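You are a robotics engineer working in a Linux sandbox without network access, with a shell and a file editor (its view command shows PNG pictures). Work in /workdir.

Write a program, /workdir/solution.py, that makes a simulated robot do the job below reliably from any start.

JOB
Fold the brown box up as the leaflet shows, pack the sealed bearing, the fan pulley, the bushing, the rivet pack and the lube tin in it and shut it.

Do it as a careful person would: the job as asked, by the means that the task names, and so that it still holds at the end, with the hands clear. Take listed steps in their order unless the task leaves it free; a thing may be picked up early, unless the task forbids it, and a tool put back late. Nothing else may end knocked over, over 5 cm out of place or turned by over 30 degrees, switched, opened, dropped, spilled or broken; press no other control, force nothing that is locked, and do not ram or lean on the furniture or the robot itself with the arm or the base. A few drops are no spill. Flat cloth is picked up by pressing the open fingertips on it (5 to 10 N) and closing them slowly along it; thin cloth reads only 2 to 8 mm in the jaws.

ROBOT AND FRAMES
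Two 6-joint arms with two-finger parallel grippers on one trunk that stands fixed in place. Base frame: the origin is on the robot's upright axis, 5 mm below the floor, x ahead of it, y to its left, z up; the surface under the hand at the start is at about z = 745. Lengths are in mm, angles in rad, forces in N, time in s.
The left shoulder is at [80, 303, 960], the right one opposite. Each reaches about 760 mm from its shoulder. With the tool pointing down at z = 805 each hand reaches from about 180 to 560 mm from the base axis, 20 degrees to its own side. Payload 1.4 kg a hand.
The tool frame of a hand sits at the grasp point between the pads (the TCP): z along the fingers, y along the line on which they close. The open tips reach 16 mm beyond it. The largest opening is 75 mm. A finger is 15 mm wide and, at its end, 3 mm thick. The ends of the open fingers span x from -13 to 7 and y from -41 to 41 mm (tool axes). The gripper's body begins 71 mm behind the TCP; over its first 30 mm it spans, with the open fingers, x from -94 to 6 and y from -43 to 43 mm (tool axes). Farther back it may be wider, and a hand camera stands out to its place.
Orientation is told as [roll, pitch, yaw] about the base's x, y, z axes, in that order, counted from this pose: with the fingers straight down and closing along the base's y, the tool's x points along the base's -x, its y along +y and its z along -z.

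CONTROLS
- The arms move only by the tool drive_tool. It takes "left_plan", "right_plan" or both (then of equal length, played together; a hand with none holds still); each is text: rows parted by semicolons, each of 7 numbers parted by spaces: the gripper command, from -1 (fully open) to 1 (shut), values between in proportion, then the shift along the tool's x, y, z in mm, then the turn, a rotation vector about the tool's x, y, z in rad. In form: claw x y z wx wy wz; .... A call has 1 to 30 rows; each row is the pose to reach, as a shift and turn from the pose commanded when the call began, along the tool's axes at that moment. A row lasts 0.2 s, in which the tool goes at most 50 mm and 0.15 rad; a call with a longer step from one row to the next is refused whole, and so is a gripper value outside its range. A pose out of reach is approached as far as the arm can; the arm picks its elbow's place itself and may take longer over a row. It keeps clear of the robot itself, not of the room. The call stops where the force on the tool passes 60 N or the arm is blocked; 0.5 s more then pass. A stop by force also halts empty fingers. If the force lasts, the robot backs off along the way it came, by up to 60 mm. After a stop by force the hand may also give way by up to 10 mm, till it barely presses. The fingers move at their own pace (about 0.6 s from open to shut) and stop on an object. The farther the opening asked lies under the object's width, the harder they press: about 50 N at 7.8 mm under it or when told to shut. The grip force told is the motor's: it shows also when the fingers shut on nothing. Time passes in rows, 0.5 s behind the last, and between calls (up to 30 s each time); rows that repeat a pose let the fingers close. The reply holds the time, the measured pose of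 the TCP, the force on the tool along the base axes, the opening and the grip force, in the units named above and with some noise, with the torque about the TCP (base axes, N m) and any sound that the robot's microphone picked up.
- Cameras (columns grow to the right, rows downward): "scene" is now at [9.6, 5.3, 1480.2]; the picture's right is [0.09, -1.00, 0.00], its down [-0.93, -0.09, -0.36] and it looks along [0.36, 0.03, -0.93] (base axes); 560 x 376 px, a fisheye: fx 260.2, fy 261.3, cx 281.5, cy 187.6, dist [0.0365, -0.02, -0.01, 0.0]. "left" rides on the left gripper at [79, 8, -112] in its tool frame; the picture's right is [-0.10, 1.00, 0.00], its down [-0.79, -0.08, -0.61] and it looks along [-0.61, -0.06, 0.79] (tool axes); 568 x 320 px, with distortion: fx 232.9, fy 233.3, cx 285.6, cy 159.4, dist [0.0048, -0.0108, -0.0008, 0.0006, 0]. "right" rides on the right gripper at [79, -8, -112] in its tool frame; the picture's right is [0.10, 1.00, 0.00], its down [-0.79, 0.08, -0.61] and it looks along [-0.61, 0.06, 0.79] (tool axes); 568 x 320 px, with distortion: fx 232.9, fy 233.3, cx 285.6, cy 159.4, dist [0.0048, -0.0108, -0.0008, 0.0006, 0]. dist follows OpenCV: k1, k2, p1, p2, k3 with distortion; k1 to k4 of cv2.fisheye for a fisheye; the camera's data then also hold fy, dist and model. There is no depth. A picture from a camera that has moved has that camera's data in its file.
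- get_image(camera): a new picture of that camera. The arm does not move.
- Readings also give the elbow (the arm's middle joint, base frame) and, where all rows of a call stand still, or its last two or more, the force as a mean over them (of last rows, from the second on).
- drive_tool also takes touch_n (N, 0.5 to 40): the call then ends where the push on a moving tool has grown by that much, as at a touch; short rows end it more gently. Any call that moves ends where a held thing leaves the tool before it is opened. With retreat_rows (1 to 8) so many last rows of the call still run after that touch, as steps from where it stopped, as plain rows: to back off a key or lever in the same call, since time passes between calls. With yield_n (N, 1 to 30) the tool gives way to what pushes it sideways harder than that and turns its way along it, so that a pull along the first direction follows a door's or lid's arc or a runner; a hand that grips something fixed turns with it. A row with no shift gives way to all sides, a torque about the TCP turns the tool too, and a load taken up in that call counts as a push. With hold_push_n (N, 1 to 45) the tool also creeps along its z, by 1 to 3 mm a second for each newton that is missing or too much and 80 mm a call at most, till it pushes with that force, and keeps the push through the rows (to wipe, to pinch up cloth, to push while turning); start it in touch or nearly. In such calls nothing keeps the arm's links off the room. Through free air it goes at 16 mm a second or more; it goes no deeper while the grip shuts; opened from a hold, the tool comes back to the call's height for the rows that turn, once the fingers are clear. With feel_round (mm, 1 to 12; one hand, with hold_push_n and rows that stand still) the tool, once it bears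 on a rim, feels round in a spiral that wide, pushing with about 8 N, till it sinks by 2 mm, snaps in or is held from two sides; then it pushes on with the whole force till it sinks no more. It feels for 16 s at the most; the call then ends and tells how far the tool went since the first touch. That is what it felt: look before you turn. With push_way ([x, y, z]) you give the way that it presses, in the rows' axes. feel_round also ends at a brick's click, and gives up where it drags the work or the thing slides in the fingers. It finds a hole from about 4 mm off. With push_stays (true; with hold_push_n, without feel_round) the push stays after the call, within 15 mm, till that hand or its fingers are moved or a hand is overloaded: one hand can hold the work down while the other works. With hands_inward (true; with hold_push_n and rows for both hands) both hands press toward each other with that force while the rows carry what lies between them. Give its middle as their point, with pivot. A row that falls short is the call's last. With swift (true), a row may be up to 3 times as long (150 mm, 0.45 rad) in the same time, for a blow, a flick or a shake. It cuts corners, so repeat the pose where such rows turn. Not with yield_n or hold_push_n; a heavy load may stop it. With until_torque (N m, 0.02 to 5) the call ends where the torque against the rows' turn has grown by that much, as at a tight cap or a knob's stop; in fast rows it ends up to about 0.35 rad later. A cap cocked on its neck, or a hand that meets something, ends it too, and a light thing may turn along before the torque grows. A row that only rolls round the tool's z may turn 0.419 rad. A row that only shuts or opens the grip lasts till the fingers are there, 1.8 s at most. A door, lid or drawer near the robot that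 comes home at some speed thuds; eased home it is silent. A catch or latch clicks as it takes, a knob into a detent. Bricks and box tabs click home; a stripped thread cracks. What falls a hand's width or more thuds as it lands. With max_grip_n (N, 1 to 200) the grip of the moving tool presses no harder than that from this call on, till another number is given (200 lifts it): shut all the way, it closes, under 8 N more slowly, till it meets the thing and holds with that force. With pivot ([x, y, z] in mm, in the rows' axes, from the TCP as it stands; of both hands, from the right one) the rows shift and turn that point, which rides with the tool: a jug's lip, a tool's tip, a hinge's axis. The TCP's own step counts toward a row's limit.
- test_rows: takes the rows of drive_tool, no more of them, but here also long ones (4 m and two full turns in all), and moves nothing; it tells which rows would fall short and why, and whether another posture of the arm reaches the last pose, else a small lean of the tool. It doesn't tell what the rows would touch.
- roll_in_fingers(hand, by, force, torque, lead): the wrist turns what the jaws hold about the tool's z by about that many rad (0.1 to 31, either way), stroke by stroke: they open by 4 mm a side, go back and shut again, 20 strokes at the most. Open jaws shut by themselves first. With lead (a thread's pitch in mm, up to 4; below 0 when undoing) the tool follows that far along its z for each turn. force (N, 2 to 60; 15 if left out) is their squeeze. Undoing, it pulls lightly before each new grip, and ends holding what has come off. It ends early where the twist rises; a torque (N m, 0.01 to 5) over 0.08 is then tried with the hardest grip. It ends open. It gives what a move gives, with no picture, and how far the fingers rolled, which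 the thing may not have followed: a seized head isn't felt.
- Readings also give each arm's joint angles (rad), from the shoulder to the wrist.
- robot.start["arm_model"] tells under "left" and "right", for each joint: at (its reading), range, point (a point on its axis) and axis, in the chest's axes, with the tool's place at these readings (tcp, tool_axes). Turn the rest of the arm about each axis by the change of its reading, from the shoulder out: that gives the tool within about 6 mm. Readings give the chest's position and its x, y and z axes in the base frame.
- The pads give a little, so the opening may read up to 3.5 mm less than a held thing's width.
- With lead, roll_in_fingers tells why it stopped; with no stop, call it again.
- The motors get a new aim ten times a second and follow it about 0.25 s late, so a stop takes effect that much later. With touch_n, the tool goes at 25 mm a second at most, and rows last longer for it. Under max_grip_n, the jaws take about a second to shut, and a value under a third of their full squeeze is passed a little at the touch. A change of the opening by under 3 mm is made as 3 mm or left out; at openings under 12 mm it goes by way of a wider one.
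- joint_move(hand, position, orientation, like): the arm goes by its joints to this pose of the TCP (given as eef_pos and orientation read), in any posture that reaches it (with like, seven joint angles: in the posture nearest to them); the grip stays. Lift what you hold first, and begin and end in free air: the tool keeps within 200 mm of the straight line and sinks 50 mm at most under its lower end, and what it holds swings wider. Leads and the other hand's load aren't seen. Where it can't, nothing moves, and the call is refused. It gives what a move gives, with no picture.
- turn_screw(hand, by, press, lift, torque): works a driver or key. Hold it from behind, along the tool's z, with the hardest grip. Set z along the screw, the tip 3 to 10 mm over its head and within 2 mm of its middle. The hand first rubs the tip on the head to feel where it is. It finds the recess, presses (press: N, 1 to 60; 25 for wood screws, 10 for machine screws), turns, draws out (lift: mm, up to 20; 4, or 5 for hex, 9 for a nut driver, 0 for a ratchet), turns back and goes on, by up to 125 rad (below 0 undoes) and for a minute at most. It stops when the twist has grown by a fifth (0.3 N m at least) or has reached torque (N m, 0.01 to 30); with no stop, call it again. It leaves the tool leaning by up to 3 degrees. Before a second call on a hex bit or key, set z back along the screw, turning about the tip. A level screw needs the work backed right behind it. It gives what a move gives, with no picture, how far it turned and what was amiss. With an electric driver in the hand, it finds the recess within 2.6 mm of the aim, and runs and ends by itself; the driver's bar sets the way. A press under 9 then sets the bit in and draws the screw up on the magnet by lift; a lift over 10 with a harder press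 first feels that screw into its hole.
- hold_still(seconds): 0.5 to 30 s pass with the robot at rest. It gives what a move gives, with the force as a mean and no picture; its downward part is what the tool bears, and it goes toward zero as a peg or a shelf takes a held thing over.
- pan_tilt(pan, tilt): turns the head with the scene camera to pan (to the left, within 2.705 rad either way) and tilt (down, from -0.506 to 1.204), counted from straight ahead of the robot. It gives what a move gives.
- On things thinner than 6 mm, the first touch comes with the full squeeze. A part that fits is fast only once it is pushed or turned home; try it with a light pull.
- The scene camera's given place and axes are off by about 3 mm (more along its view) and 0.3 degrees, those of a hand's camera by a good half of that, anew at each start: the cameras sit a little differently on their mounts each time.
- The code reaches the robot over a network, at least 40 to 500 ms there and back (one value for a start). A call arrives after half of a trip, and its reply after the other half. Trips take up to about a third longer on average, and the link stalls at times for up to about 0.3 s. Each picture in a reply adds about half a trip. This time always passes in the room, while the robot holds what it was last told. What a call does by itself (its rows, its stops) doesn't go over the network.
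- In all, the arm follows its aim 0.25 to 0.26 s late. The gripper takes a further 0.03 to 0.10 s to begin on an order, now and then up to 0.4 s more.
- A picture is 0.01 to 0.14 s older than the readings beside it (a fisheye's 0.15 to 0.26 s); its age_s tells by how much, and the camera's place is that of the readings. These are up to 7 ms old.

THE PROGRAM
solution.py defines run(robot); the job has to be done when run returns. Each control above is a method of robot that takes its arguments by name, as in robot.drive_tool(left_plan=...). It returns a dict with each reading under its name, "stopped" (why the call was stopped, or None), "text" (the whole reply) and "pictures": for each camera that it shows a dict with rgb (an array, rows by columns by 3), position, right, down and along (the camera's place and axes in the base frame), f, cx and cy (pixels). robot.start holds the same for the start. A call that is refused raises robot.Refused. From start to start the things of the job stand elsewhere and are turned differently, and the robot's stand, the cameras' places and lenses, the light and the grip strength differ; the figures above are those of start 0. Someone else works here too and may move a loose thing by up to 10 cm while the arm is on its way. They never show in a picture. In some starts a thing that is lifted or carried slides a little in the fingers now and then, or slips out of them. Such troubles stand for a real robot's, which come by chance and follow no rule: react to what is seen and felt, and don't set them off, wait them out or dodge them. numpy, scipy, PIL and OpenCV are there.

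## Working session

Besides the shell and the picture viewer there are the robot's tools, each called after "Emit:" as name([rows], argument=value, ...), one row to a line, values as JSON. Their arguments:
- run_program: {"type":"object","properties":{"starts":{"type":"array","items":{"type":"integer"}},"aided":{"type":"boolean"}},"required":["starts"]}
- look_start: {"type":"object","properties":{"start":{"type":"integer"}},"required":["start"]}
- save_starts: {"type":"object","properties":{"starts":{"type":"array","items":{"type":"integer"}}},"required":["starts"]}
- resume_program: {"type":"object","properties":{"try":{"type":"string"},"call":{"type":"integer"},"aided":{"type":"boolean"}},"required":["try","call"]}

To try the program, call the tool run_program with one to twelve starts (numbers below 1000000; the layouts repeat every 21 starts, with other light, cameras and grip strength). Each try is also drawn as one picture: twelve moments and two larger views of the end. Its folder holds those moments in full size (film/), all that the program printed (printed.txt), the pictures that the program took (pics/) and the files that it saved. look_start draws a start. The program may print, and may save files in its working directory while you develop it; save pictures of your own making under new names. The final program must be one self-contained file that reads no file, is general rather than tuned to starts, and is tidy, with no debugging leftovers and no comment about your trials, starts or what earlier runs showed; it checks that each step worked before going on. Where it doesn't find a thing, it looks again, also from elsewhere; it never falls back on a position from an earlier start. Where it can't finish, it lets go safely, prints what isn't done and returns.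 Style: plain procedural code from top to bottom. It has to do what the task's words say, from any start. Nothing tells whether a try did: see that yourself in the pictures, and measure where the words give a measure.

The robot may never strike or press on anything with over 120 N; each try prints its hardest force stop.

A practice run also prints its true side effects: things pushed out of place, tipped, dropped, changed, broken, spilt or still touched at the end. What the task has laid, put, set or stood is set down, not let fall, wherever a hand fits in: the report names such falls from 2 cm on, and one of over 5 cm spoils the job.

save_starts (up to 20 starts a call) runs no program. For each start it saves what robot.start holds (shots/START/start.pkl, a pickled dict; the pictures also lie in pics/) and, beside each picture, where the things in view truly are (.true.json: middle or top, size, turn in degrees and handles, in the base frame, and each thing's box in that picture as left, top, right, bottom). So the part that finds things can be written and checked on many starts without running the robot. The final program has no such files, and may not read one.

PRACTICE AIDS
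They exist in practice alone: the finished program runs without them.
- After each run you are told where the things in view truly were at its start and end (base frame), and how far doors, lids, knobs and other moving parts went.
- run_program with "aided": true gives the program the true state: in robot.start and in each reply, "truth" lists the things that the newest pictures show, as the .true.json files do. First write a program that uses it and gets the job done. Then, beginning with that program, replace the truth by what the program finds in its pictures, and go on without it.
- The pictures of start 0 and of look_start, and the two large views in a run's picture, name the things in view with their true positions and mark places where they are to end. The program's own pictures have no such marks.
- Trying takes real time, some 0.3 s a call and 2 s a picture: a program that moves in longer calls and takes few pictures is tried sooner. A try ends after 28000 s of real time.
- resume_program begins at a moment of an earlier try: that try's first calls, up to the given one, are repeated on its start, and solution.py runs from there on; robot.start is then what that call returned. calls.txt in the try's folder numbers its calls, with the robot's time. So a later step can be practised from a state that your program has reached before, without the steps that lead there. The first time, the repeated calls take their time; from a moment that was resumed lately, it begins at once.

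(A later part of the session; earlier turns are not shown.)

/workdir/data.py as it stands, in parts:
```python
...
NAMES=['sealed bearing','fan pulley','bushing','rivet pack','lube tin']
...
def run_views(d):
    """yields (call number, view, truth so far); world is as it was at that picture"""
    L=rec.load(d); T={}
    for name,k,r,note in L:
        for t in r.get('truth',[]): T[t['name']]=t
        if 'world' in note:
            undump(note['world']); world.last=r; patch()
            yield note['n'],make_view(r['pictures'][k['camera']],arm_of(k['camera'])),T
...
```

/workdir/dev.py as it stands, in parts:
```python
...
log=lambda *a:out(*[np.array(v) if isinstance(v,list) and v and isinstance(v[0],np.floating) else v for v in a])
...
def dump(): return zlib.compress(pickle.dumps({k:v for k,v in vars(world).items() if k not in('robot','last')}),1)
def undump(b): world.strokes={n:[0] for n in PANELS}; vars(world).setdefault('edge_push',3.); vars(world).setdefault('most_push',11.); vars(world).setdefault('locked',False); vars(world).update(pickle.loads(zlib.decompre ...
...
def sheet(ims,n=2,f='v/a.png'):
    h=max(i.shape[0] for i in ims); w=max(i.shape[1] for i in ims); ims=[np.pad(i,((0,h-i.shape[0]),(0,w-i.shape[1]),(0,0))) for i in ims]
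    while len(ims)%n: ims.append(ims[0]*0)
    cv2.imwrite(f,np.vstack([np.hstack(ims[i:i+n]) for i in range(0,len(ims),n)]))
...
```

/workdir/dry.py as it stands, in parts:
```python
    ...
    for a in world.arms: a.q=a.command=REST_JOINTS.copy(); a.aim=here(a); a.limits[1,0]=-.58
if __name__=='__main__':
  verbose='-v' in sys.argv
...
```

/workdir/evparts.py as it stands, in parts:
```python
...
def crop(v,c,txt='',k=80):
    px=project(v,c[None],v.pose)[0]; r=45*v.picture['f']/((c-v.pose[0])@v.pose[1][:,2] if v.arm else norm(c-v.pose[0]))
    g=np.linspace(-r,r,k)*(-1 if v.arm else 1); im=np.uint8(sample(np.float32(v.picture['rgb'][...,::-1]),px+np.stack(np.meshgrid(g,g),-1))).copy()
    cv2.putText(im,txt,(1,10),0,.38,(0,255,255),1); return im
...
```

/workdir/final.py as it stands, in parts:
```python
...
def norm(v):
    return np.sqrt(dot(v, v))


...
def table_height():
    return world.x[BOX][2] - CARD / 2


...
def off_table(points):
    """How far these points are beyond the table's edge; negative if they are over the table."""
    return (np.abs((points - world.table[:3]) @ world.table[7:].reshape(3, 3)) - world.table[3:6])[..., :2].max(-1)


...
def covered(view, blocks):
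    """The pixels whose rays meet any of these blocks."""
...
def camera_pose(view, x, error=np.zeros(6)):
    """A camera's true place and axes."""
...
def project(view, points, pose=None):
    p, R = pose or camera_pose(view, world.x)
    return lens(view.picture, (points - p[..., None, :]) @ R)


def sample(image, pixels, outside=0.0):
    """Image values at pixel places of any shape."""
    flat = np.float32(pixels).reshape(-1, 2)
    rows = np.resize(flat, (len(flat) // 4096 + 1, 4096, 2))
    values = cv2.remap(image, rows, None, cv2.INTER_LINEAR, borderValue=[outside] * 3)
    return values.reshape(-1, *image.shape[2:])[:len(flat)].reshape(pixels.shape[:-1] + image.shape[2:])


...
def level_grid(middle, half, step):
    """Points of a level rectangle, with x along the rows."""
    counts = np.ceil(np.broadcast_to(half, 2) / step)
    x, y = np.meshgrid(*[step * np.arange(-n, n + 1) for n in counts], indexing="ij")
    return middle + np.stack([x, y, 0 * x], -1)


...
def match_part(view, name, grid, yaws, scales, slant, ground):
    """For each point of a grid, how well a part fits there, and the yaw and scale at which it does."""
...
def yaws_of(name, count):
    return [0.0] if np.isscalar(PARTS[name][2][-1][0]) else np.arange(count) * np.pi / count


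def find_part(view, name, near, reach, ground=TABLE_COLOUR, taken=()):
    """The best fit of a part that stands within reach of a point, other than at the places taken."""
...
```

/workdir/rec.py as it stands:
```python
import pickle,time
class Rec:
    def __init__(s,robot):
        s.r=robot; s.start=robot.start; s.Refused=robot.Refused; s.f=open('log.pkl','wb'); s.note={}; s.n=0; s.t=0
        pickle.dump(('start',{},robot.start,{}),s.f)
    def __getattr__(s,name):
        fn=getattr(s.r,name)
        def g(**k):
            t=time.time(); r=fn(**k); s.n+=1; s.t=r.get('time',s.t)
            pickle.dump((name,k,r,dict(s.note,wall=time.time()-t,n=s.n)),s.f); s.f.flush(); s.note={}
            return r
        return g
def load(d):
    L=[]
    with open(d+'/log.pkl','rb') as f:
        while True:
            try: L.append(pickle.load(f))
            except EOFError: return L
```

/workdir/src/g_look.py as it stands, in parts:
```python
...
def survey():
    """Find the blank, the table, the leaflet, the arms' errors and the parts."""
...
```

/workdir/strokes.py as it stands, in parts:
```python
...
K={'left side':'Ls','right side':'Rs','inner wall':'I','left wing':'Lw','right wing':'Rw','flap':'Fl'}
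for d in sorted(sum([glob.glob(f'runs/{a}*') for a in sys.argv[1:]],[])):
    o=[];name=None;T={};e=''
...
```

```bash
cd /workdir && python - <<'E'
import cv2,numpy as np
ims=[]
for r,ns in (('089_start56',['057_scene','064_right','071_right']),('089_start59',['060_scene','064_right','071_right'])):
    row=[]
    for n in ns:
        im=cv2.imread(f'runs/{r}/pics/{n}.png')
        if 'scene' not in n: im=im[::-1,::-1]
        im=np.pad(im,((0,376-im.shape[0]),(0,568-im.shape[1]),(0,0)))
        row.append(im)
    ims.append(np.hstack(row))
cv2.imwrite('v/a.png',np.vstack(ims))
E
cat src/h_carry.py
```

```text
# ---------------------------------------------------------------- carrying parts

PAD = vec(-4, 0, 7)             # the middle of what the pads hold of a low part
GRASP_PITCHES = vec(-33, -22, -10, 5, 15, 25, 34, 42) * DEG
HEADINGS = np.arange(0, 360, 15) * DEG
FREE_INSIDE = vec(-83, -64), vec(83, 82)        # what the lid's wings and flap leave free of the box
CORNER_SPOTS = vec((-44, 52), (44, 52), (-44, -34), (44, -34))


def fingertip(y=0.0, pitch=1.0):
    """The lowest point of a finger whose pad is at this y, in the tool frame."""
    return vec(1 + 6 * np.clip(pitch / 0.1, -1, 1), y, 16)


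def base_of(part):
    return part.centre - part.size[2] / 2 * EZ


def grasp_point(option, gap, lift=0.0):
    """The fingertips are just over the ground on either side of a part whose base is at the option's place."""
    *base, heading, pitch = option
    R = hand_axes(blend(EX, EY, heading), pitch)
    return place(base + (1 + lift + R[2] @ (PAD - fingertip(0, pitch))) * EZ, R, PAD, gap)


def grasp_task(spots, pitch, gap):
    """Reaching down to one of these (base, heading, cost) spots."""
    costs = {(*base, heading, pitch): cost + abs(pitch - 0.3) / 2 for base, heading, cost in spots}
    return list(costs), lambda *option: [grasp_point(option, gap, lift) for lift in (65, 0)], \
        lambda *option: costs[option]


def pick_spots(part):
    headings = part.yaw + vec(90, 270) * DEG if part.size[0] > part.size[1] else HEADINGS
    return [(base_of(part), heading, 0) for heading in headings]


def pick_gap(part):
    return min(part.size[1] + (12 if in_box(part.centre) else 26), 75.0)


def in_box(point):
    origin, R = box_pose()
    return (np.abs((point - origin) @ R)[:2] < (100, 90)).all()


def low_route(arm, part, corners):
    """A carried part's path by these points, no higher than it has to be, and the height of that."""
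    knots = np.array([true_joints_for(arm, *point[:2]) for point in corners])
    blocks, lifts = everything_but(arm, part.name), vec(20, 42, 68, 100, 150, 200, 260)
    if joint_margin(arm, knots).min() < 0.04 or any(clearance(arm, knots[1:-1], part.size[1], BODY_BLOCKS) < 6):
        return np.inf, None
    p, R = true_chain(arm, joint_line(knots, 0.05))[:2]
    points = p * [1, 1, 0] + (corners[-1][0][2] + lifts[:, None, None]) * EZ
    q = true_joints_for(arm, points, R)
    underside = (points + R @ PAD - 9 * EZ)[..., None, :] + (part.size[0] / 2 + 4) * blend(EX, EY, HEADINGS[::2])
    blocked = (clearance(arm, q, part.size[1], blocks) < 4) | (distance(underside, blocks).min(-1) < 13)
    levels = (blocked * np.arange(1, len(lifts) + 1)[:, None]).max(0)
    levels = np.maximum.reduce([np.pad(levels, 1)[k:k + len(p)] for k in range(3)])
    levels = np.minimum(np.maximum.accumulate(levels), np.maximum.accumulate(levels[::-1])[::-1])
    if levels.max() == len(lifts) or joint_margin(arm, q[levels, range(len(p))]).min() < 0:
        return np.inf, None
    path = [(*pose, *corners[-1][2:]) for pose in zip(points[levels, range(len(p))], R)]
    return lifts[levels.max()], [shifted(corners[0], (path[0][0] - corners[0][0]) * EZ)] + path


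def carrying_route(arm, part, pick, put):
    """The straight route, or one that passes between the raised lid and the robot if that is lower."""
    start, goal = grasp_point(pick, 0.0), grasp_point(put, 0.0)
    best, near_side = low_route(arm, part, [start, goal]), world.front_arm.side
    for lane, x, heading in product(([80], [160], [240, 70], [300, 50]), (165, 185), HEADINGS[::2]):
        if best[0] <= 100 or not world.tray_ready:
            break
        corners = [grasp_point((*box_point(near_side * x, y, 40), heading, 0.0), 0.0) for y in lane]
        if all(clearance(arm, true_joints_for(arm, *point[:2]), part.size[1], card_blocks()) > 8 for point in corners):
            best = min(best, low_route(arm, part, [start, *corners, goal]), key=lambda route: route[0])
    return best


def plan_transfer(part, spots):
    """The best arm, pick option and put option for taking a part to one of these spots, or None."""
    plans, blocks = [], part_blocks(part.name) + card_blocks(flat_panels())
    for wall in world.walls:                    # the hands keep within the table's ends, unless a part lies there
        wall[6] += min(distance(part.centre, [wall]) - 130, 0)
    for pitch in GRASP_PITCHES if spots else ():
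        for first, arm, pick in ranked(*grasp_task(pick_spots(part), pitch, pick_gap(part)), blocks=blocks):
            for second, _, put in ranked(*grasp_task(spots, pitch, part.size[1] + 2), [arm], blocks):
                plans.append((min(first, second) + 0.2 * (first + second), arm, pick, put))
    best, best_value = None, -np.inf
    for rating, arm, pick, put in sorted(plans, key=lambda plan: -plan[0]):
        if rating > best_value:
            height, path = carrying_route(arm, part, pick, put)
            if rating - max(height - 70, 0) / 200 > best_value:
                best, best_value = (arm, pick, put, path), rating - max(height - 70, 0) / 200
    return best


def outline_of(part, yaw):
    """Level steps from a part's middle to its rim."""
    rim = blend(EX, EY, np.arange(8) * np.pi / 4)
    return (rim.round() if part.size[0] > part.size[1] else rim) * part.size / 2 @ turn(EZ, -yaw)


def rim_distance(part, heading):
    if part.size[0] == part.size[1]:
        return part.size[0] / 2
    return 0.5 / (np.abs(blend(EX, EY, heading - part.yaw)) / part.size).max()


def room_inside(points):
    """How far a part's outline keeps within the free space of the box."""
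    origin, R = box_pose()
    local = ((points - origin) @ R)[..., :2]
    return np.minimum(local - FREE_INSIDE[0], FREE_INSIDE[1] - local).min((-1, -2))


def spots_in_box(part):
    """The bushing belongs in the middle and the other parts round it."""
    homes = CORNER_SPOTS.mean(0, keepdims=True) if part.name == "bushing" else CORNER_SPOTS
    others, spots = part_blocks(part.name), []
    for home, offset in product(homes, vec(*product((-6, 0, 6), repeat=2))):
        base = box_point(*(home + offset), CARD / 2)
        outlines = base + 5 * EZ + outline_of(part, HEADINGS + np.pi / 2)
        rooms = np.minimum(room_inside(outlines), distance(outlines, others).min(-1) - 3)
        spots += [(base, heading, norm(offset) / 60 + max(5 - room, 0) / 20)
                  for heading, room in zip(HEADINGS, rooms) if room > 0]
    return spots


def nearest_arm(part):
    return min(world.arms, key=lambda arm: norm(part.centre - arm.shoulder))


def awkwardness(arm, points):
    """How far these points are from the distance at which an arm works best."""
    return np.abs(norm((points - arm.shoulder)[..., :2]) - 425)


def spots_on_table(part, cost_of, avoid=()):
    """The best free places on the table that the arm nearest to a part gets to."""
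    bases = level_grid(vec(450, 0, table_height()), vec(330, 750), 25).reshape(-1, 3)
    awkward = awkwardness(nearest_arm(part), bases)
    cards = [block(point * [1, 1, 0] + table_height() * EZ, (0, 0, 0))
             for point in card_points(world.x, SLAB_POINTS[::4], SLAB_PANEL[::4])]
    room = distance(bases, cards + card_blocks() + part_blocks(part.name) + fixed_blocks() + list(avoid))
    costs = cost_of(bases) + np.maximum(100 - room, 0) / 100 + np.maximum(awkward - 80, 0) / 200
    costs[(room < 55) | (awkward > 200) | (off_table(bases) > -60) | (distance(bases, world.walls) < 90)] = np.inf
    spots = []
    while len(spots) < 400 and np.isfinite(costs.min()):
        spots += [(bases[costs.argmin()], heading, costs.min()) for heading in HEADINGS[::2]]
        costs[norm(bases - spots[-1][0]) < 40] = np.inf
    return [(base, heading, cost - spots[0][2]) for base, heading, cost in spots]


def look_for(arm, part, reach):
    """Find a part anew in a hand's view; returns None if it is not within reach of its place."""
    found = find_part(take_view(arm), part.name, base_of(part), reach,
                      CARD_COLOUR if in_box(part.centre) else TABLE_COLOUR, places_but(part.name))
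    log("see", part.name, "%.2f" % found.score, (found.centre - part.centre)[:2], found.size[1].round(), part_error(found))  # DEV
    return found if found.score > (0.33 if reach < 30 else 0.42) else None


def confirm(arm, part, if_unseen=None):
    """The part as a hand above it sees it, provided that it still lies about where it was."""
    found = look_for(arm, part, 25) or look_for(arm, part, 130) or if_unseen
    if not found:
        world.mistakes.append(world.parts.pop(part.name))
        raise Failed("the %s is not where it was seen" % part.name)
    found.yaw = part.yaw + wrap(2 * (found.yaw - part.yaw)) / 2 * (part.size[0] > part.size[1])
    world.parts[part.name] = found
    if norm(found.centre - part.centre) > 15 or abs(found.yaw - part.yaw) > 20 * DEG:
        raise Failed("the %s has moved" % part.name)
    return found


def touch_down(arm, option, gap, press):
    p, R, _, force = grasp_point(option, gap)
    move(arm, grasp_point(option, gap, 5), step=9, free=not arm.load)
    move(arm, (p, R, gap, force - np.r_[press * EZ, 0, 0, 0]), step=2, hold=1)


def pick_up(arm, part, pick):
    """Set the fingertips down round a part, centre them by a last look and shut them; returns the opening."""
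    gap = pick_gap(part)
    travel(arm, grasp_point(pick, gap, 65))
    yaw, part = part.yaw, confirm(arm, part)
    posture = pick[3] + part.yaw - yaw, pick[4]
    move(arm, grasp_point((*base_of(part), *posture), gap, 30), step=10)
    touch_down(arm, (*base_of(part), *posture), gap, 4)
    show(arm, "at", fingertip(0, pick[4]))  # DEV
    seen = SimpleNamespace(**vars(part))
    seen.centre = part.centre + (tool_point(arm, fingertip(0, pick[4])) - base_of(part)) * EZ
    miss = ((look_for(arm, seen, 20) or seen).centre - tool_point(arm, PAD)) * [1, 1, 0]
    log("miss", miss)  # DEV
    if norm(miss) > 6:
        move(arm, shifted(arm.aim, 5 * EZ))
        touch_down(arm, (*base_of(part) + miss, *posture), gap, 4)
    width = min(grip(arm, 0.0, 12 if part.name == "rivet pack" else 30) for _ in range(2))
    log("width", width)  # DEV
    if abs(width + 1 - PARTS[part.name][0][1]) > 10:
        raise Failed("the jaws did not get the %s" % part.name)
    arm.load = world.parts.pop(part.name)
    arm.load.yaw -= posture[0]
    return width


def follow_box(arm, put):
    """Look whether the box has shifted under a hand that has come with a part, and adjust its place for it."""
    (origin, R), yaw = box_pose(), world.x[POSE][2]
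    spot = (put[:3] - origin) @ R
    look(arm)
    put = *box_point(*spot), put[3] + world.x[POSE][2] - yaw, put[4]
    move(arm, grasp_point(put, 0.0, 26), step=10)
    return put


def transfer(part, arm, pick, put, path):
    """Pick a part up and set it down as planned."""
    log("carry", max(p[0][2] for p in path) - table_height())  # DEV
    width = pick_up(arm, part, pick)
    move(arm, shifted(arm.aim, 18 * EZ), *path, step=30)
    if arm.read_gap > 0.7 * width:
        put = follow_box(arm, put) if in_box(vec(*put[:3])) else put
        touch_down(arm, put, 0.0, 3)
    show(arm, "put", fingertip(0, pick[4]))  # DEV
    if arm.read_gap < 0.7 * width:
        raise Failed("the %s slipped from the jaws" % part.name)
    part, arm.load = arm.load, None
    part.centre, part.yaw = np.r_[tool_point(arm, PAD)[:2], put[2] + part.size[2] / 2], part.yaw + put[3]
    world.parts[part.name] = part
    grip(arm, min(arm.read_gap + 9, 75), 20)
    move(arm, shifted(arm.aim, 25 * EZ), shifted(arm.aim, 55 * EZ), shifted(arm.aim, 70 * EZ, 75.0), step=10, hold=1)
    world.parts[part.name] = look_for(arm, part, 20) or part
    rest(arm)


def hook_point(part, arm, option, share, press):
    """The shut fingertips stand behind a part that they have drawn by this share of the option's length."""
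    length, heading, tilt, roll = option
    R = hand_axes(unit(cross(EZ, part.centre - arm.shoulder)), tilt) @ turn(EZ, roll)
    behind = rim_distance(part, heading) + 12 + 8 * np.cos(tilt)
    return place(base_of(part) + (share * length - behind) * blend(EX, EY, heading) + 5 * EZ, R,
                 vec(0, 0, 16) - np.sign(R[2]) * [6, 3, 0], 0.0, -press * EZ)


def plan_drag(part):
    """The arm and the option for drawing a part to a handier distance, or None."""
    arm, obstacles = nearest_arm(part), card_blocks() + part_blocks(part.name) + fixed_blocks()

    def keys(*option):
        return [shifted(hook_point(part, arm, option, 0, 0), 55 * EZ)] \
            + [hook_point(part, arm, option, share, 3) for share in (0, 1)]

    def cost(length, heading, tilt, roll):
        gain = awkwardness(arm, part.centre) - awkwardness(arm, part.centre + length * blend(EX, EY, heading))
        return (120 - gain) / 200 + abs(tilt) / 2 + abs(roll) / 8

    options = []
    for length, heading in product((45, 80, 120), HEADINGS):
        way = base_of(part) + np.linspace(15, length - 10, 5)[:, None] * blend(EX, EY, heading)
        if cost(length, heading, 0, 0) < 0.5 and distance(way, obstacles).min() > part.size[0] / 2 + 10 \
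                and off_table(way[-1]) < -50 and not in_box(part.centre):
            options += product([length], [heading], vec(-20, 10, 30, 42, 50, 57, 64, 70) * DEG,
                               vec(-100, -75, -45, 0, 45, 75, 100) * DEG)
    found = options and ranked(options, keys, cost, [arm], part_blocks(part.name))
    return found[0][1:] if found else None


def drag(part, arm, option):
    """Hook a part that the jaws cannot take, and draw it along as planned."""
    travel(arm, shifted(hook_point(part, arm, option, 0, 0), 55 * EZ))
    part = confirm(arm, part, part)
    above, down, end, eased = (hook_point(part, arm, option, *stage) for stage in ((0, 0), (0, 6), (1, 4), (0.9, 0)))
    move(arm, above, down, step=7, hold=1, max_grip_n=20)
    show(arm, "hook", arm.aim[3][3:])  # DEV
    move(arm, end, eased, shifted(eased, 55 * EZ), step=7)
    part.centre = part.centre + (option[0] - 12) * blend(EX, EY, option[1])
    rest(arm)


def make_room(needed):
    """Put the loose parts that lie in these blocks aside; returns whether that could be done."""
    x = world.x.copy()
    x[POSE], x[CREASES] = world.work_pose, 0
    work_place = [block(point, (0, 0, 0)) for point in card_points(x, SLAB_POINTS[::4], SLAB_PANEL[::4])] + needed
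    for name in loose_parts():
        part = world.parts[name]
        if distance(base_of(part) + 5 * EZ, needed) < part.size[0] / 2:
            plan = plan_transfer(part, spots_on_table(
                part, lambda bases: np.maximum(130 - distance(bases, work_place), 0) / 100
                + norm(bases - part.centre) / 600, needed))
            if not plan:
                world.unmovable.add(name)
                return False
            log("park", name, plan[0].hand[0], vec(*plan[1]), vec(*plan[2]))  # DEV
            transfer(part, *plan)
    return True


def take_stock():
    """With both arms at rest, see how the box and the parts stand."""
    def sort_out():
        world.packed |= {part.name for part in world.parts.values()
                         if room_inside(part.centre + outline_of(part, part.yaw)) > -8 and world.tray_ready}

    sort_out()
    scan_table(look()[0], loose_parts())
    search_parts()
    sort_out()


def plan_packing(part):
    """How to put a part in the box, or else to bring it nearer to that: an action and its plan, which may be None."""
    arm, handy = world.front_arm, box_point(190 * world.front_arm.side, 60, 0)
    limit = min(awkwardness(arm, part.centre) - 20, 110)
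    plan = plan_transfer(part, spots_in_box(part)) or plan_transfer(part, spots_on_table(
        part, lambda bases: np.where(awkwardness(arm, bases) < max(limit, 50), norm(bases - handy) / 400, np.inf),
        [block(part.centre, (0, 0, 0), pad=10)]))
    return (transfer, plan) if plan else (drag, plan_drag(part))
```

View /workdir/v/a.png

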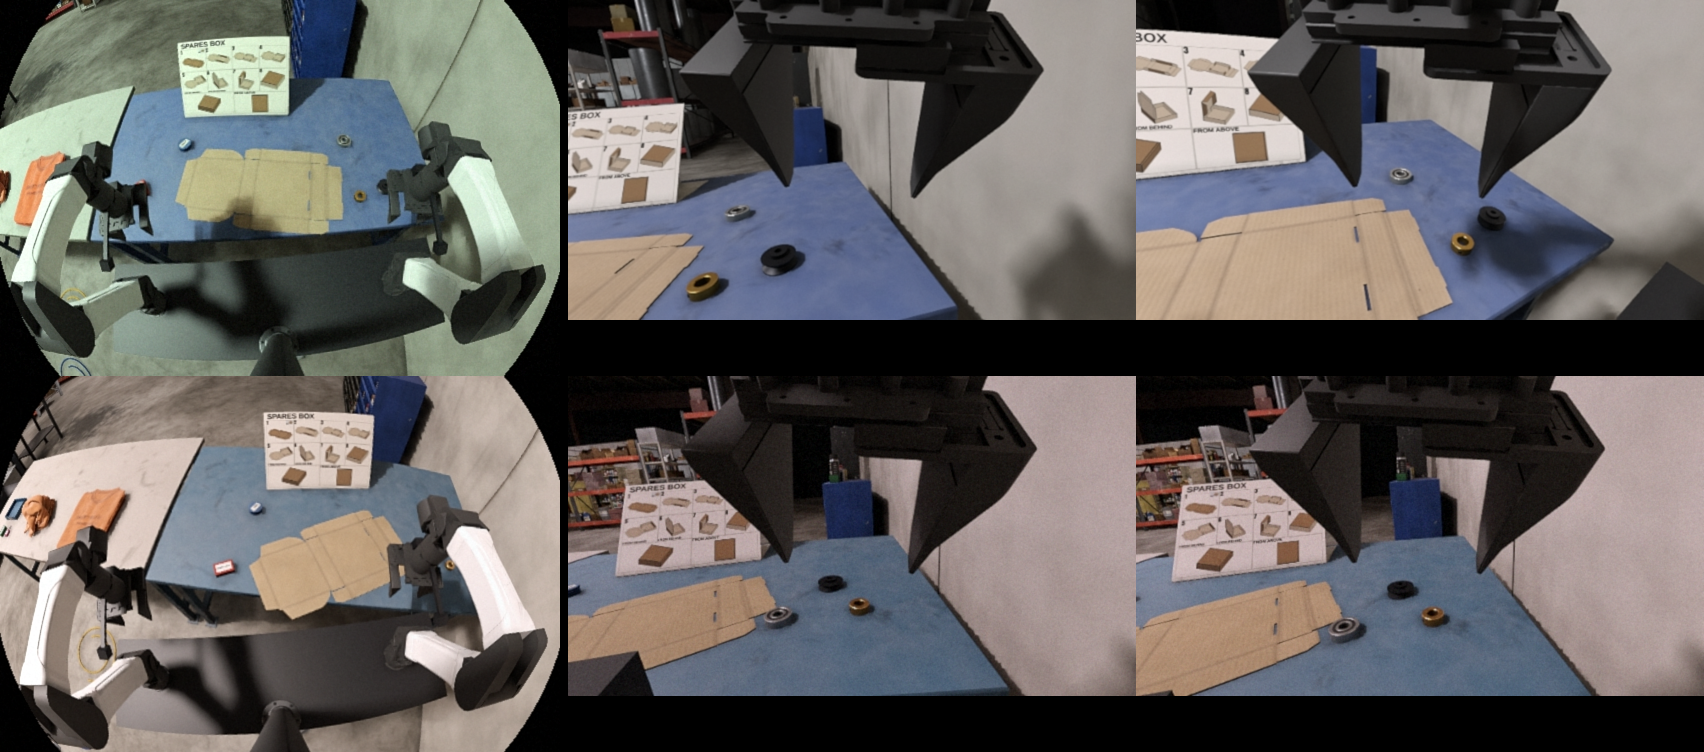

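```bash
cd /workdir && cat data.py; cat src/k_run.py; sed -n '/^def make_view/,/^def visible_edges/p' src/f_see.py | head -90; ls runs | tr '\n' ' '; du -sh runs; df -h . | tail -1
```

```text
"""offline data: views with truth"""
from dev import *
import rec,json,copy
NAMES=['sealed bearing','fan pulley','bushing','rivet pack','lube tin']
class Bot:
    def __init__(s,start): s.start=start; s.n=0
def arm_of(cam): return {a.hand:a for a in world.arms}.get(cam)
def shot(i):
    st=pickle.load(open(f'{D}/shots/{i}/start.pkl','rb')); begin(Bot(st)); T={}
    for c in('scene','left','right'):
        for t in json.load(open(f'{D}/shots/{i}/pics/000_{c}.true.json'))['things']: T[t['name']]=t
    return [make_view(st['pictures'][c],arm_of(c)) for c in('scene','left','right')],T
SHOTS=list(range(21))+list(range(100,108))+[5008,77009]
def run_views(d):
    """yields (call number, view, truth so far); world is as it was at that picture"""
    L=rec.load(d); T={}
    for name,k,r,note in L:
        for t in r.get('truth',[]): T[t['name']]=t
        if 'world' in note:
            undump(note['world']); world.last=r; patch()
            yield note['n'],make_view(r['pictures'][k['camera']],arm_of(k['camera'])),T
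def layout(i):
    """world set up from the truth of a saved start"""
    V,T=shot(i); b=T['brown box']; world.x[BOX]=*b['centre'],b['yaw']*DEG
    find_furniture(*room_map(V[:1]))
    world.parts={n:SimpleNamespace(name=n,centre=vec(*T[n]['centre']),size=PARTS[n][0],yaw=T[n]['yaw']*DEG,packed=False) for n in NAMES if n in T}
    for a in world.arms: a.q=a.command=REST_JOINTS.copy()
    return T
# ---------------------------------------------------------------- the job

def let_go():
    """Set down what a hand still holds, and take both hands out of the way."""
    for arm in world.arms:
        if not at_rest(arm):
            arm.aim, held, arm.load = here(arm), arm.load and arm.read_gap > 20, None
            if held:
                move(arm, shifted(arm.aim, (table_height() + 20 - arm.aim[0][2]) * EZ), step=5)
            grip(arm, min(arm.read_gap + 16, 75), 20)
            backs = [shifted(arm.aim, 45 * EZ - length * arm.aim[1][:, 2]) for length in (20, 60)]
            if arm.aim[0][2] < table_height() + 150:
                move(arm, max(backs, key=lambda point: min(joint_margin(arm, true_joints_for(arm, *point[:2])), 0.1)))
    doubt_all()
    for arm in sorted(world.arms, key=lambda arm: -arm.read_p[2]):
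        rest(arm)


def achieve(what, done, action, tries=6):
    """Repeat an action till it is seen to have worked."""
    for _ in range(tries):
        if done():
            return
        checkpoint(what)  # DEV
        try:
            action()
        except Failed as trouble:
            print("%s: %s" % (what, trouble))
            log("TROUBLE", trouble)  # DEV
            let_go()
            take_stock()
    if not done():
        raise Failed("could not " + what)


def fold(name, least, action, tries=6):
    achieve("fold the " + name, lambda: angle_of(name) > least * DEG, action, tries)


def fold_tray():
    world.work_pose[0] = 410
    for name in sorted(WALLS[:2], key=lambda name: -plan_hands(pinch_task(name, 48, 31 * DEG), None, (), [])[0]):
        fold(name, 72, lambda: fold_panel(name, 142 * DEG))
    for name in FRONT_EARS:
        fold(name, 70, lambda: fold_ear(name, 147 * DEG))
    for name in ("left back ear", "right back ear"):
        fold(name, 76, lambda: fold_ear(name, (110 if angle_of(name) < 40 * DEG else 162) * DEG))


def fold_front():
    world.work_pose[0] = 435
    fold("front wall", 30, lambda: raise_front() if angle_of(*FRONT) > 10 * DEG else lift_inner_wall(), 16)
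    achieve("lock the inner wall", lambda: world.locked and angle_of("front wall") > 75 * DEG, roll_hem, 9)


def fold_lid():
    for name in ("left wing", "right wing"):
        fold(name, 84, lambda: fold_panel(name, 160 * DEG))
    fold("flap", 48, lambda: fold_panel("flap", 100 * DEG))
    achieve("lift the lid", lambda: angle_of("back wall", "lid") > 14 * DEG, lift_lid)
    achieve("raise the back wall", lambda: angle_of("back wall", "lid") > 42 * DEG, raise_back)


def pack(name):
    """Take a part one move toward its place in the box, which is slid aside if it stands in the way."""
    if not plan_packing(world.parts[name])[1]:
        middle = [(box_point(0, 0, CARD / 2), heading, 0) for heading in HEADINGS]
        place_box([grasp_task(middle, 15 * DEG, 60)], lambda: GOOD_RATING * bool(plan_packing(world.parts[name])[1]))
    action, plan = plan_packing(world.parts[name])
    if not plan:
        raise Failed("no hand gets at the " + name)
    log("pack", name, plan[0].hand[0], *[vec(*o) for o in plan[1:3]]) if action is transfer else log("drag", name, plan[0].hand[0], vec(*plan[1]))  # DEV
    action(world.parts[name], *plan)
    take_stock()


def pack_parts():
    world.work_pose += vec(-10, -20 * world.front_arm.side, 20 * DEG * world.front_arm.side)
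    place_for_shutting(3)
    world.tray_ready = True
    for name in sorted(PARTS, key=lambda name: (name != "bushing",
                                                -norm(world.parts[name].centre - world.front_arm.shoulder))):
        achieve("pack the " + name, lambda: name in world.packed, lambda: pack(name), 9)


def shut_box():
    achieve("shut the lid", lambda: angle_of("back wall", "lid") > 170 * DEG, shut_lid)


def run(robot):
    begin(robot)
    steps = [("finding the things", survey), ("folding the sides and ears", fold_tray),
             ("folding the front wall", fold_front), ("folding the back wall and lid", fold_lid),
             ("packing the parts", pack_parts), ("shutting the box", shut_box)]
    try:
        while steps:
            steps[0][1]()
            steps.pop(0)
    except (Failed, robot.Refused) as trouble:
        print("Stopped, %s. Not done: %s." % (trouble, ", ".join(name for name, _ in steps)))
        try:
            let_go()
        except (Failed, robot.Refused) as more:
            print("The hands are not fully clear:", more)
def make_view(picture, arm=None):
    """A picture with what is needed to read it: the camera's joints, and where the robot is in the way."""
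    colour = cv2.GaussianBlur(picture["rgb"].astype(np.float32), (0, 0), 0.6) + 4
    view = SimpleNamespace(
        picture=picture, arm=arm, colour=colour, position=np.array(picture["position"]),
        axes=camera_axes(picture), gripper=np.zeros(colour.shape[:2], np.float32),
        warmth=(colour[..., 0] - colour[..., 2]) / (colour[..., 0] + colour[..., 2]))
    if arm:
        R = view.axes @ arm.camera[1].T
        view.q = solve_joints(arm, view.position - R @ arm.camera[0], R)
        view.torque = joint_loads(arm, view.q)[0] + STIFFNESS * (arm.command - view.q)
        view.gap = arm.read_gap
        finger = FINGER_CORNERS + EY * view.gap / 2
        for corners in (finger, finger * [1, -1, 1], BODY_CORNERS):
            pixels = lens(picture, (corners - arm.camera[0]) @ arm.camera[1])
            cv2.fillConvexPoly(view.gripper, cv2.convexHull(np.int32(pixels)), 1)
        view.gripper = cv2.dilate(view.gripper, np.ones((11, 11)))
    arms = [ball for item in world.arms if item is not arm for ball in arm_blocks(item, margin=7)]
    view.hidden = np.maximum(view.gripper, covered(view, arms + [PLINTH]))
    view.over_table = (covered(view, [world.table]) > view.hidden) & (covered(view, world.leaflet) == 0)
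    bare, camera = view.warmth[view.over_table & (covered(view, card_blocks()) == 0)], arm or world
    if len(bare) > 3000:
        camera.table_warmth = np.median(bare[bare < np.percentile(bare, 10) + 0.08])
    view.warmth -= camera.table_warmth
    return view


def card_votes(warmth):
    """1 for the card's colour and -1 for the table's, from how much warmer than the table it is."""
    return np.clip((warmth - 0.15) / 0.08, -1, 1)


def covered(view, blocks):
    """The pixels whose rays meet any of these blocks."""
    picture, (height, width) = view.picture, view.warmth.shape
    pixels = np.stack(np.meshgrid(np.arange(1.5, width, 4), np.arange(1.5, height, 4)), -1)
    flat = (pixels - [picture["cx"], picture["cy"]]) / [picture["f"], picture["fy"]]
    angles = np.linspace(0, 1.4, 50)
    angle = np.interp(norm(flat), (lens(picture, blend(EZ, EX, angles))[:, 0] - picture["cx"]) / picture["f"], angles)
    origin, R = camera_pose(view, world.x)
    rays = blend(R[:, 2], unit(flat) @ R[:, :2].T, angle)
    met = np.zeros(angle.shape, bool)
    for item in blocks:
        offset, axes = item[:3] - origin, item[7:].reshape(3, 3)
        if item[3:6].any():
            local = rays @ axes + 1e-9
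            middle, half = offset @ axes / local, (item[3:6] + item[6]) / np.abs(local)
            met |= np.maximum((middle - half).max(-1), 0) < (middle + half).min(-1)
        else:
            met |= rays @ offset > np.sqrt(max(offset @ offset - item[6] ** 2, 0))
    return np.float32(cv2.resize(np.float32(met), (width, height)) > 0.5)


def take_view(arm=None):
    name = arm.hand if arm else "scene"
    world.robot.note = snapshot()  # DEV
    return make_view(call("get_image", camera=name)["pictures"][name], arm)


def lens(picture, local):
    """Pixels of points given in a camera's axes."""
    k = picture["dist"]
    if picture["model"] == "fisheye":
        radius = np.maximum(norm(local[..., :2]), 1e-9)
        angle = np.arctan2(radius, local[..., 2])
        flat = local[..., :2] * (angle * np.polyval([*k[::-1], 1], angle ** 2) / radius)[..., None]
    else:
        flat = local[..., :2] / np.maximum(local[..., 2], 0.05 * norm(local))[..., None]
        square, skew = np.minimum(dot(flat, flat), 2.5)[..., None], vec(k[3], k[2])
        flat = flat * (np.polyval([k[4], k[1], k[0], 1], square) + 2 * dot(flat, skew)[..., None]) \
            + square * skew
    return flat * [picture["f"], picture["fy"]] + [picture["cx"], picture["cy"]]


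def camera_pose(view, x, error=np.zeros(6)):
    """A camera's true place and axes."""
    if view.arm:
        cal = x[..., view.arm.cal]
        p, R, _ = true_chain(view.arm, view.q + joint_error(cal, view.torque), cal)
        p, R, error = p + R @ view.arm.camera[0], R @ view.arm.camera[1], error + cal[..., MOUNT]
    else:
        p, R, error = view.position, view.axes, error + x[..., HEAD]
    return p + apply(R, error[..., :3]), R @ rot(error[..., 3:])


def project(view, points, pose=None):
    p, R = pose or camera_pose(view, world.x)
    return lens(view.picture, (points - p[..., None, :]) @ R)


004_start4 005_start4 006_start18 007_start18 008_start18 009_start18 010_start18 011_start18 013_start18 014_start18 015_start18 016_start18 017_start18 018_start18 019_start18 020_start18 021_start18 022_start18 023_start18 024_start18 025_start18 026_start18 027_start18 028_start18 029_start18 030_start18 031_start18 032_start18 033_start18 034_start18 035_start18 036_start18 037_start18 038_start18 039_start18 040_start18 041_start18 042_start18 043_start18 044_start18 045_start18 046_start21 046_start22 046_start23 046_start24 046_start25 046_start26 046_start27 046_start28 046_start29 046_start30 046_start31 047_start40 048_start34 049_start39 049_start43 049_start45 049_start49 050_start49 051_start49 052_start49 053_start49 054_start49 055_start39 056_start39 057_start39 058_start39 059_start39 060_start39 061_start39 062_start39 063_start39 064_start39 065_start39 066_start32 066_start33 066_start39 066_start43 066_start49 067_start33 067_start35 067_start36 067_start37 067_start38 067_start41 067_start43 068_start42 068_start48 069_start42 069_start44 069_start46 069_start47 069_start48 069_start51 069_start52 069_start55 070_start46 071_start44 072_start42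 073_start44 074_start44 075_start44 076_start44 077_start44 078_start44 079_start44 080_start44 081_start44 082_start60 082_start63 083_start60 084_start60 085_start47 086_start47 087_start47 088_start47 089_start56 089_start57 089_start58 089_start59 089_start61 089_start62 14G	runs
/dev/vda        252G   16G   67G  19% /
```

```bash
cd /workdir && cat > mksurvey.py <<'E'
"""survey views with truth -> survey.pkl"""
from data import *
def head(d,limit=110):
    L=[]
    with open(d+'/log.pkl','rb') as f:
        try:
            while len(L)<limit: L.append(pickle.load(f))
        except EOFError: pass
    return L
rec.load=head
S=[]
for d in sorted(sum([glob.glob(f'runs/{a}*') for a in '046 047 048 049 066 067 068 069 089'.split()],[])):
    V=[];W=None
    try:
        for n,v,T in run_views(d):
            if not v.arm and hasattr(world,'work_pose') and n>35 and W is None: W=dump(); T0=dict(T)
            if not v.arm and not hasattr(world,'work_pose') or W is not None and len(world.parts)<5:
                V.append((n,v.picture,v.arm and v.arm.hand,np.packbits(v.hidden>0),camera_pose(v,world.x))); T0=dict(T)
        if W: S.append(dict(run=d[5:],world=W,views=V,T={k:vec(*T0[k]['centre']) for k in NAMES if k in T0})); print(d,[(x[0],x[2]) for x in V],len(S[-1]['T']))
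    except Exception as e: print(d,repr(e))
pickle.dump(S,open('survey.pkl','wb'))
E
OMP_NUM_THREADS=1 python mksurvey.py 2>&1 | cut -c1-150
```

```text
runs/047_start40 [(7, None), (10, None), (49, None), (50, 'left'), (51, 'right'), (52, 'left'), (53, 'right'), (54, 'left'), (55, 'right'), (56, 'left
runs/048_start34 [(49, None), (51, 'left'), (54, 'right'), (57, 'left')] 5
runs/049_start39 [(47, None), (49, 'left')] 5
runs/049_start43 [(48, None), (50, 'left'), (53, 'right'), (56, 'left'), (59, 'right'), (62, 'left'), (73, None), (74, 'left'), (75, 'right'), (96, 'l
runs/049_start45 [(47, None), (49, 'left')] 5
runs/049_start49 [(47, None), (49, 'left'), (52, 'right'), (55, 'left'), (58, 'right'), (61, 'left'), (64, 'right'), (67, 'left'), (70, 'right')] 5
runs/066_start32 [(47, None)] 5
runs/066_start33 [(47, None)] 5
runs/066_start39 [(47, None), (49, 'left')] 5
runs/066_start43 [(48, None), (50, 'left'), (53, 'right'), (56, 'left'), (59, 'right'), (62, 'left')] 5
runs/066_start49 [(47, None), (49, 'left'), (52, 'right'), (55, 'left'), (58, 'right'), (61, 'left'), (64, 'right'), (67, 'left'), (70, 'right')] 5
runs/067_start33 [(47, None)] 5
runs/067_start35 [(47, None), (49, 'left'), (52, 'right')] 5
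runs/067_start36 [(47, None), (49, 'left'), (52, 'right'), (55, 'left')] 5
runs/067_start37 [(47, None), (49, 'left'), (52, 'right'), (55, 'left')] 5
runs/067_start38 [(48, None), (49, 'left'), (51, 'right')] 5
runs/067_start41 [(47, None)] 5
runs/067_start43 [(48, None), (50, 'left'), (53, 'right')] 5
runs/068_start42 FileNotFoundError(2, 'No such file or directory')
runs/068_start48 FileNotFoundError(2, 'No such file or directory')
runs/069_start42 [(48, None), (50, 'left'), (53, 'right')] 5
runs/069_start44 [(49, None)] 5
runs/069_start46 [(47, None), (48, 'left'), (50, 'right')] 5
runs/069_start47 [(47, None), (49, 'left')] 5
runs/069_start48 [(47, None), (49, 'left')] 5
runs/069_start51 [(47, None)] 5
runs/069_start52 [(47, None), (48, 'left'), (50, 'right'), (52, 'left'), (54, 'right')] 5
runs/069_start55 [(47, None), (49, 'left')] 5
runs/089_start56 [(47, None), (49, 'left'), (52, 'right'), (55, 'left'), (58, 'right'), (61, 'left'), (64, 'right'), (67, 'left'), (70, 'right')] 5
runs/089_start57 [(47, None), (49, 'left'), (52, 'right'), (55, 'left'), (58, 'right'), (61, 'left'), (64, 'right')] 5
runs/089_start58 [(48, None), (50, 'left')] 5
runs/089_start59 [(48, None), (49, 'left'), (51, 'right'), (54, 'left'), (57, 'right'), (60, 'left'), (63, 'right'), (66, 'left'), (69, 'right')] 5
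runs/089_start61 [(47, None), (49, 'left'), (52, 'right'), (55, 'left')] 5
runs/089_start62 [(47, None)] 5
```

```bash
cd /workdir && sed -i "s/if not v.arm and not hasattr(world,'work_pose') or W is not None and len(world.parts)<5:/if not v.arm and n<11 or W is not None and len(world.parts)<5 and n<72:/" mksurvey.py && OMP_NUM_THREADS=1 python mksurvey.py 2>&1 | cut -c1-90 | tail -3
cat > evsurvey.py <<'E'
import dev,sys
from dev import *
dev.camera_pose=lambda v,x,e=None:v.pose
def cases():
    for s in pickle.load(open(D+'/survey.pkl','rb')):
        undump(s['world']); V=[]
        for n,pic,hand,hid,pose in s['views']:
            rgb=pic['rgb']; V.append(SimpleNamespace(n=n,picture=pic,pose=pose,arm=hand,warmth=rgb[...,0],colour=cv2.GaussianBlur(rgb.astype(np.float32),(0,0),.6)+4,hidden=np.float32(np.unpackbits(hid)[:rgb.size//3].reshape(rgb.shape[:2]))))
        H=[v for v in V if not v.arm]
        for v in H: v.pose=H[-1].pose
        yield s,V
if __name__=='__main__':
    from evparts import crop
    rows={n:[] for n in PARTS}; bg={n:[] for n in PARTS}
    for s,V in cases():
        H=[v for v in V if not v.arm][:2]
        for n,c in s['T'].items():
            base=c*[1,1,0]+table_height()*EZ
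            sc=np.array([[dev.find_part(v,m,base,14).score for m in PARTS] for v in H]); k=sc[:,list(PARTS).index(n)].argmax()
            rows[n].append((sc.max(0),crop(H[k],base+9*EZ,'%s %.2f'%(s['run'][9:],sc[k,list(PARTS).index(n)]))))
        grid=level_grid(vec(480,0,table_height()+18),vec(440,900),3)
        for m in PARTS:
            best=0,None
            for v in H:
                free=(off_table(grid)<40)&(sample(dev.covered(v,world.leaflet),dev.project(v,grid))==0)
                for c in s['T'].values(): free&=norm((grid-c)[...,:2])>45
                sc=dev.match_part(v,m,grid,yaws_of(m,4),[1],np.zeros(2),TABLE_COLOUR)[0]*free
                for _ in range(2):
                    spot=grid.reshape(-1,3)[sc.argmax()]; f=dev.find_part(v,m,spot-18*EZ,14); sc*=norm(grid-spot)>35
                    if f.score>best[0]: best=f.score,crop(v,f.centre,'%s %.2f'%(s['run'][9:],f.score))
            bg[m].append(best)
    ims=[]
    for k,n in enumerate(PARTS):
        a=np.array([r[0] for r in rows[n]]); print(n,'own',np.sort(a[:,k]*100).round()[[0,1,2,3,5,15]],'as others max',(a.max(0)*100).round(),'bg',np.sort([b[0]*100 for b in bg[n]]).round()[[15,-3,-2,-1]])
        ims+=[r[1] for r in sorted(rows[n],key=lambda r:r[0][k])[:10]]+[b[1] for b in sorted(bg[n],key=lambda b:-b[0])[:6]]
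    sheet(ims,16)
E
OMP_NUM_THREADS=1 python evsurvey.py
```

```text
runs/089_start59 [(7, None), (10, None), (48, None), (49, 'left'), (51, 'right'), (54, 'le
runs/089_start61 [(7, None), (10, None), (47, None), (49, 'left'), (52, 'right'), (55, 'le
runs/089_start62 [(7, None), (10, None), (47, None)] 5
sealed bearing own [-0.  0. -0. -0.  0. 73.] as others max [85. 60. 52. 29. 39.] bg [43. 48. 49. 49.]
fan pulley own [ 0. -0.  0.  0.  0. 84.] as others max [66. 95. 56. 33. 28.] bg [40. 47. 49. 55.]
bushing own [-0.  0. -0.  0. -0. 87.] as others max [65. 54. 91. 38. 42.] bg [42. 50. 53. 54.]
rivet pack own [ 0.  0.  0.  0. 76. 84.] as others max [34. 37. 44. 87. 28.] bg [33. 40. 40. 40.]
lube tin own [ 0.  0.  0.  0.  0. 78.] as others max [32. 31. 46. 23. 83.] bg [37. 46. 46. 46.]
```

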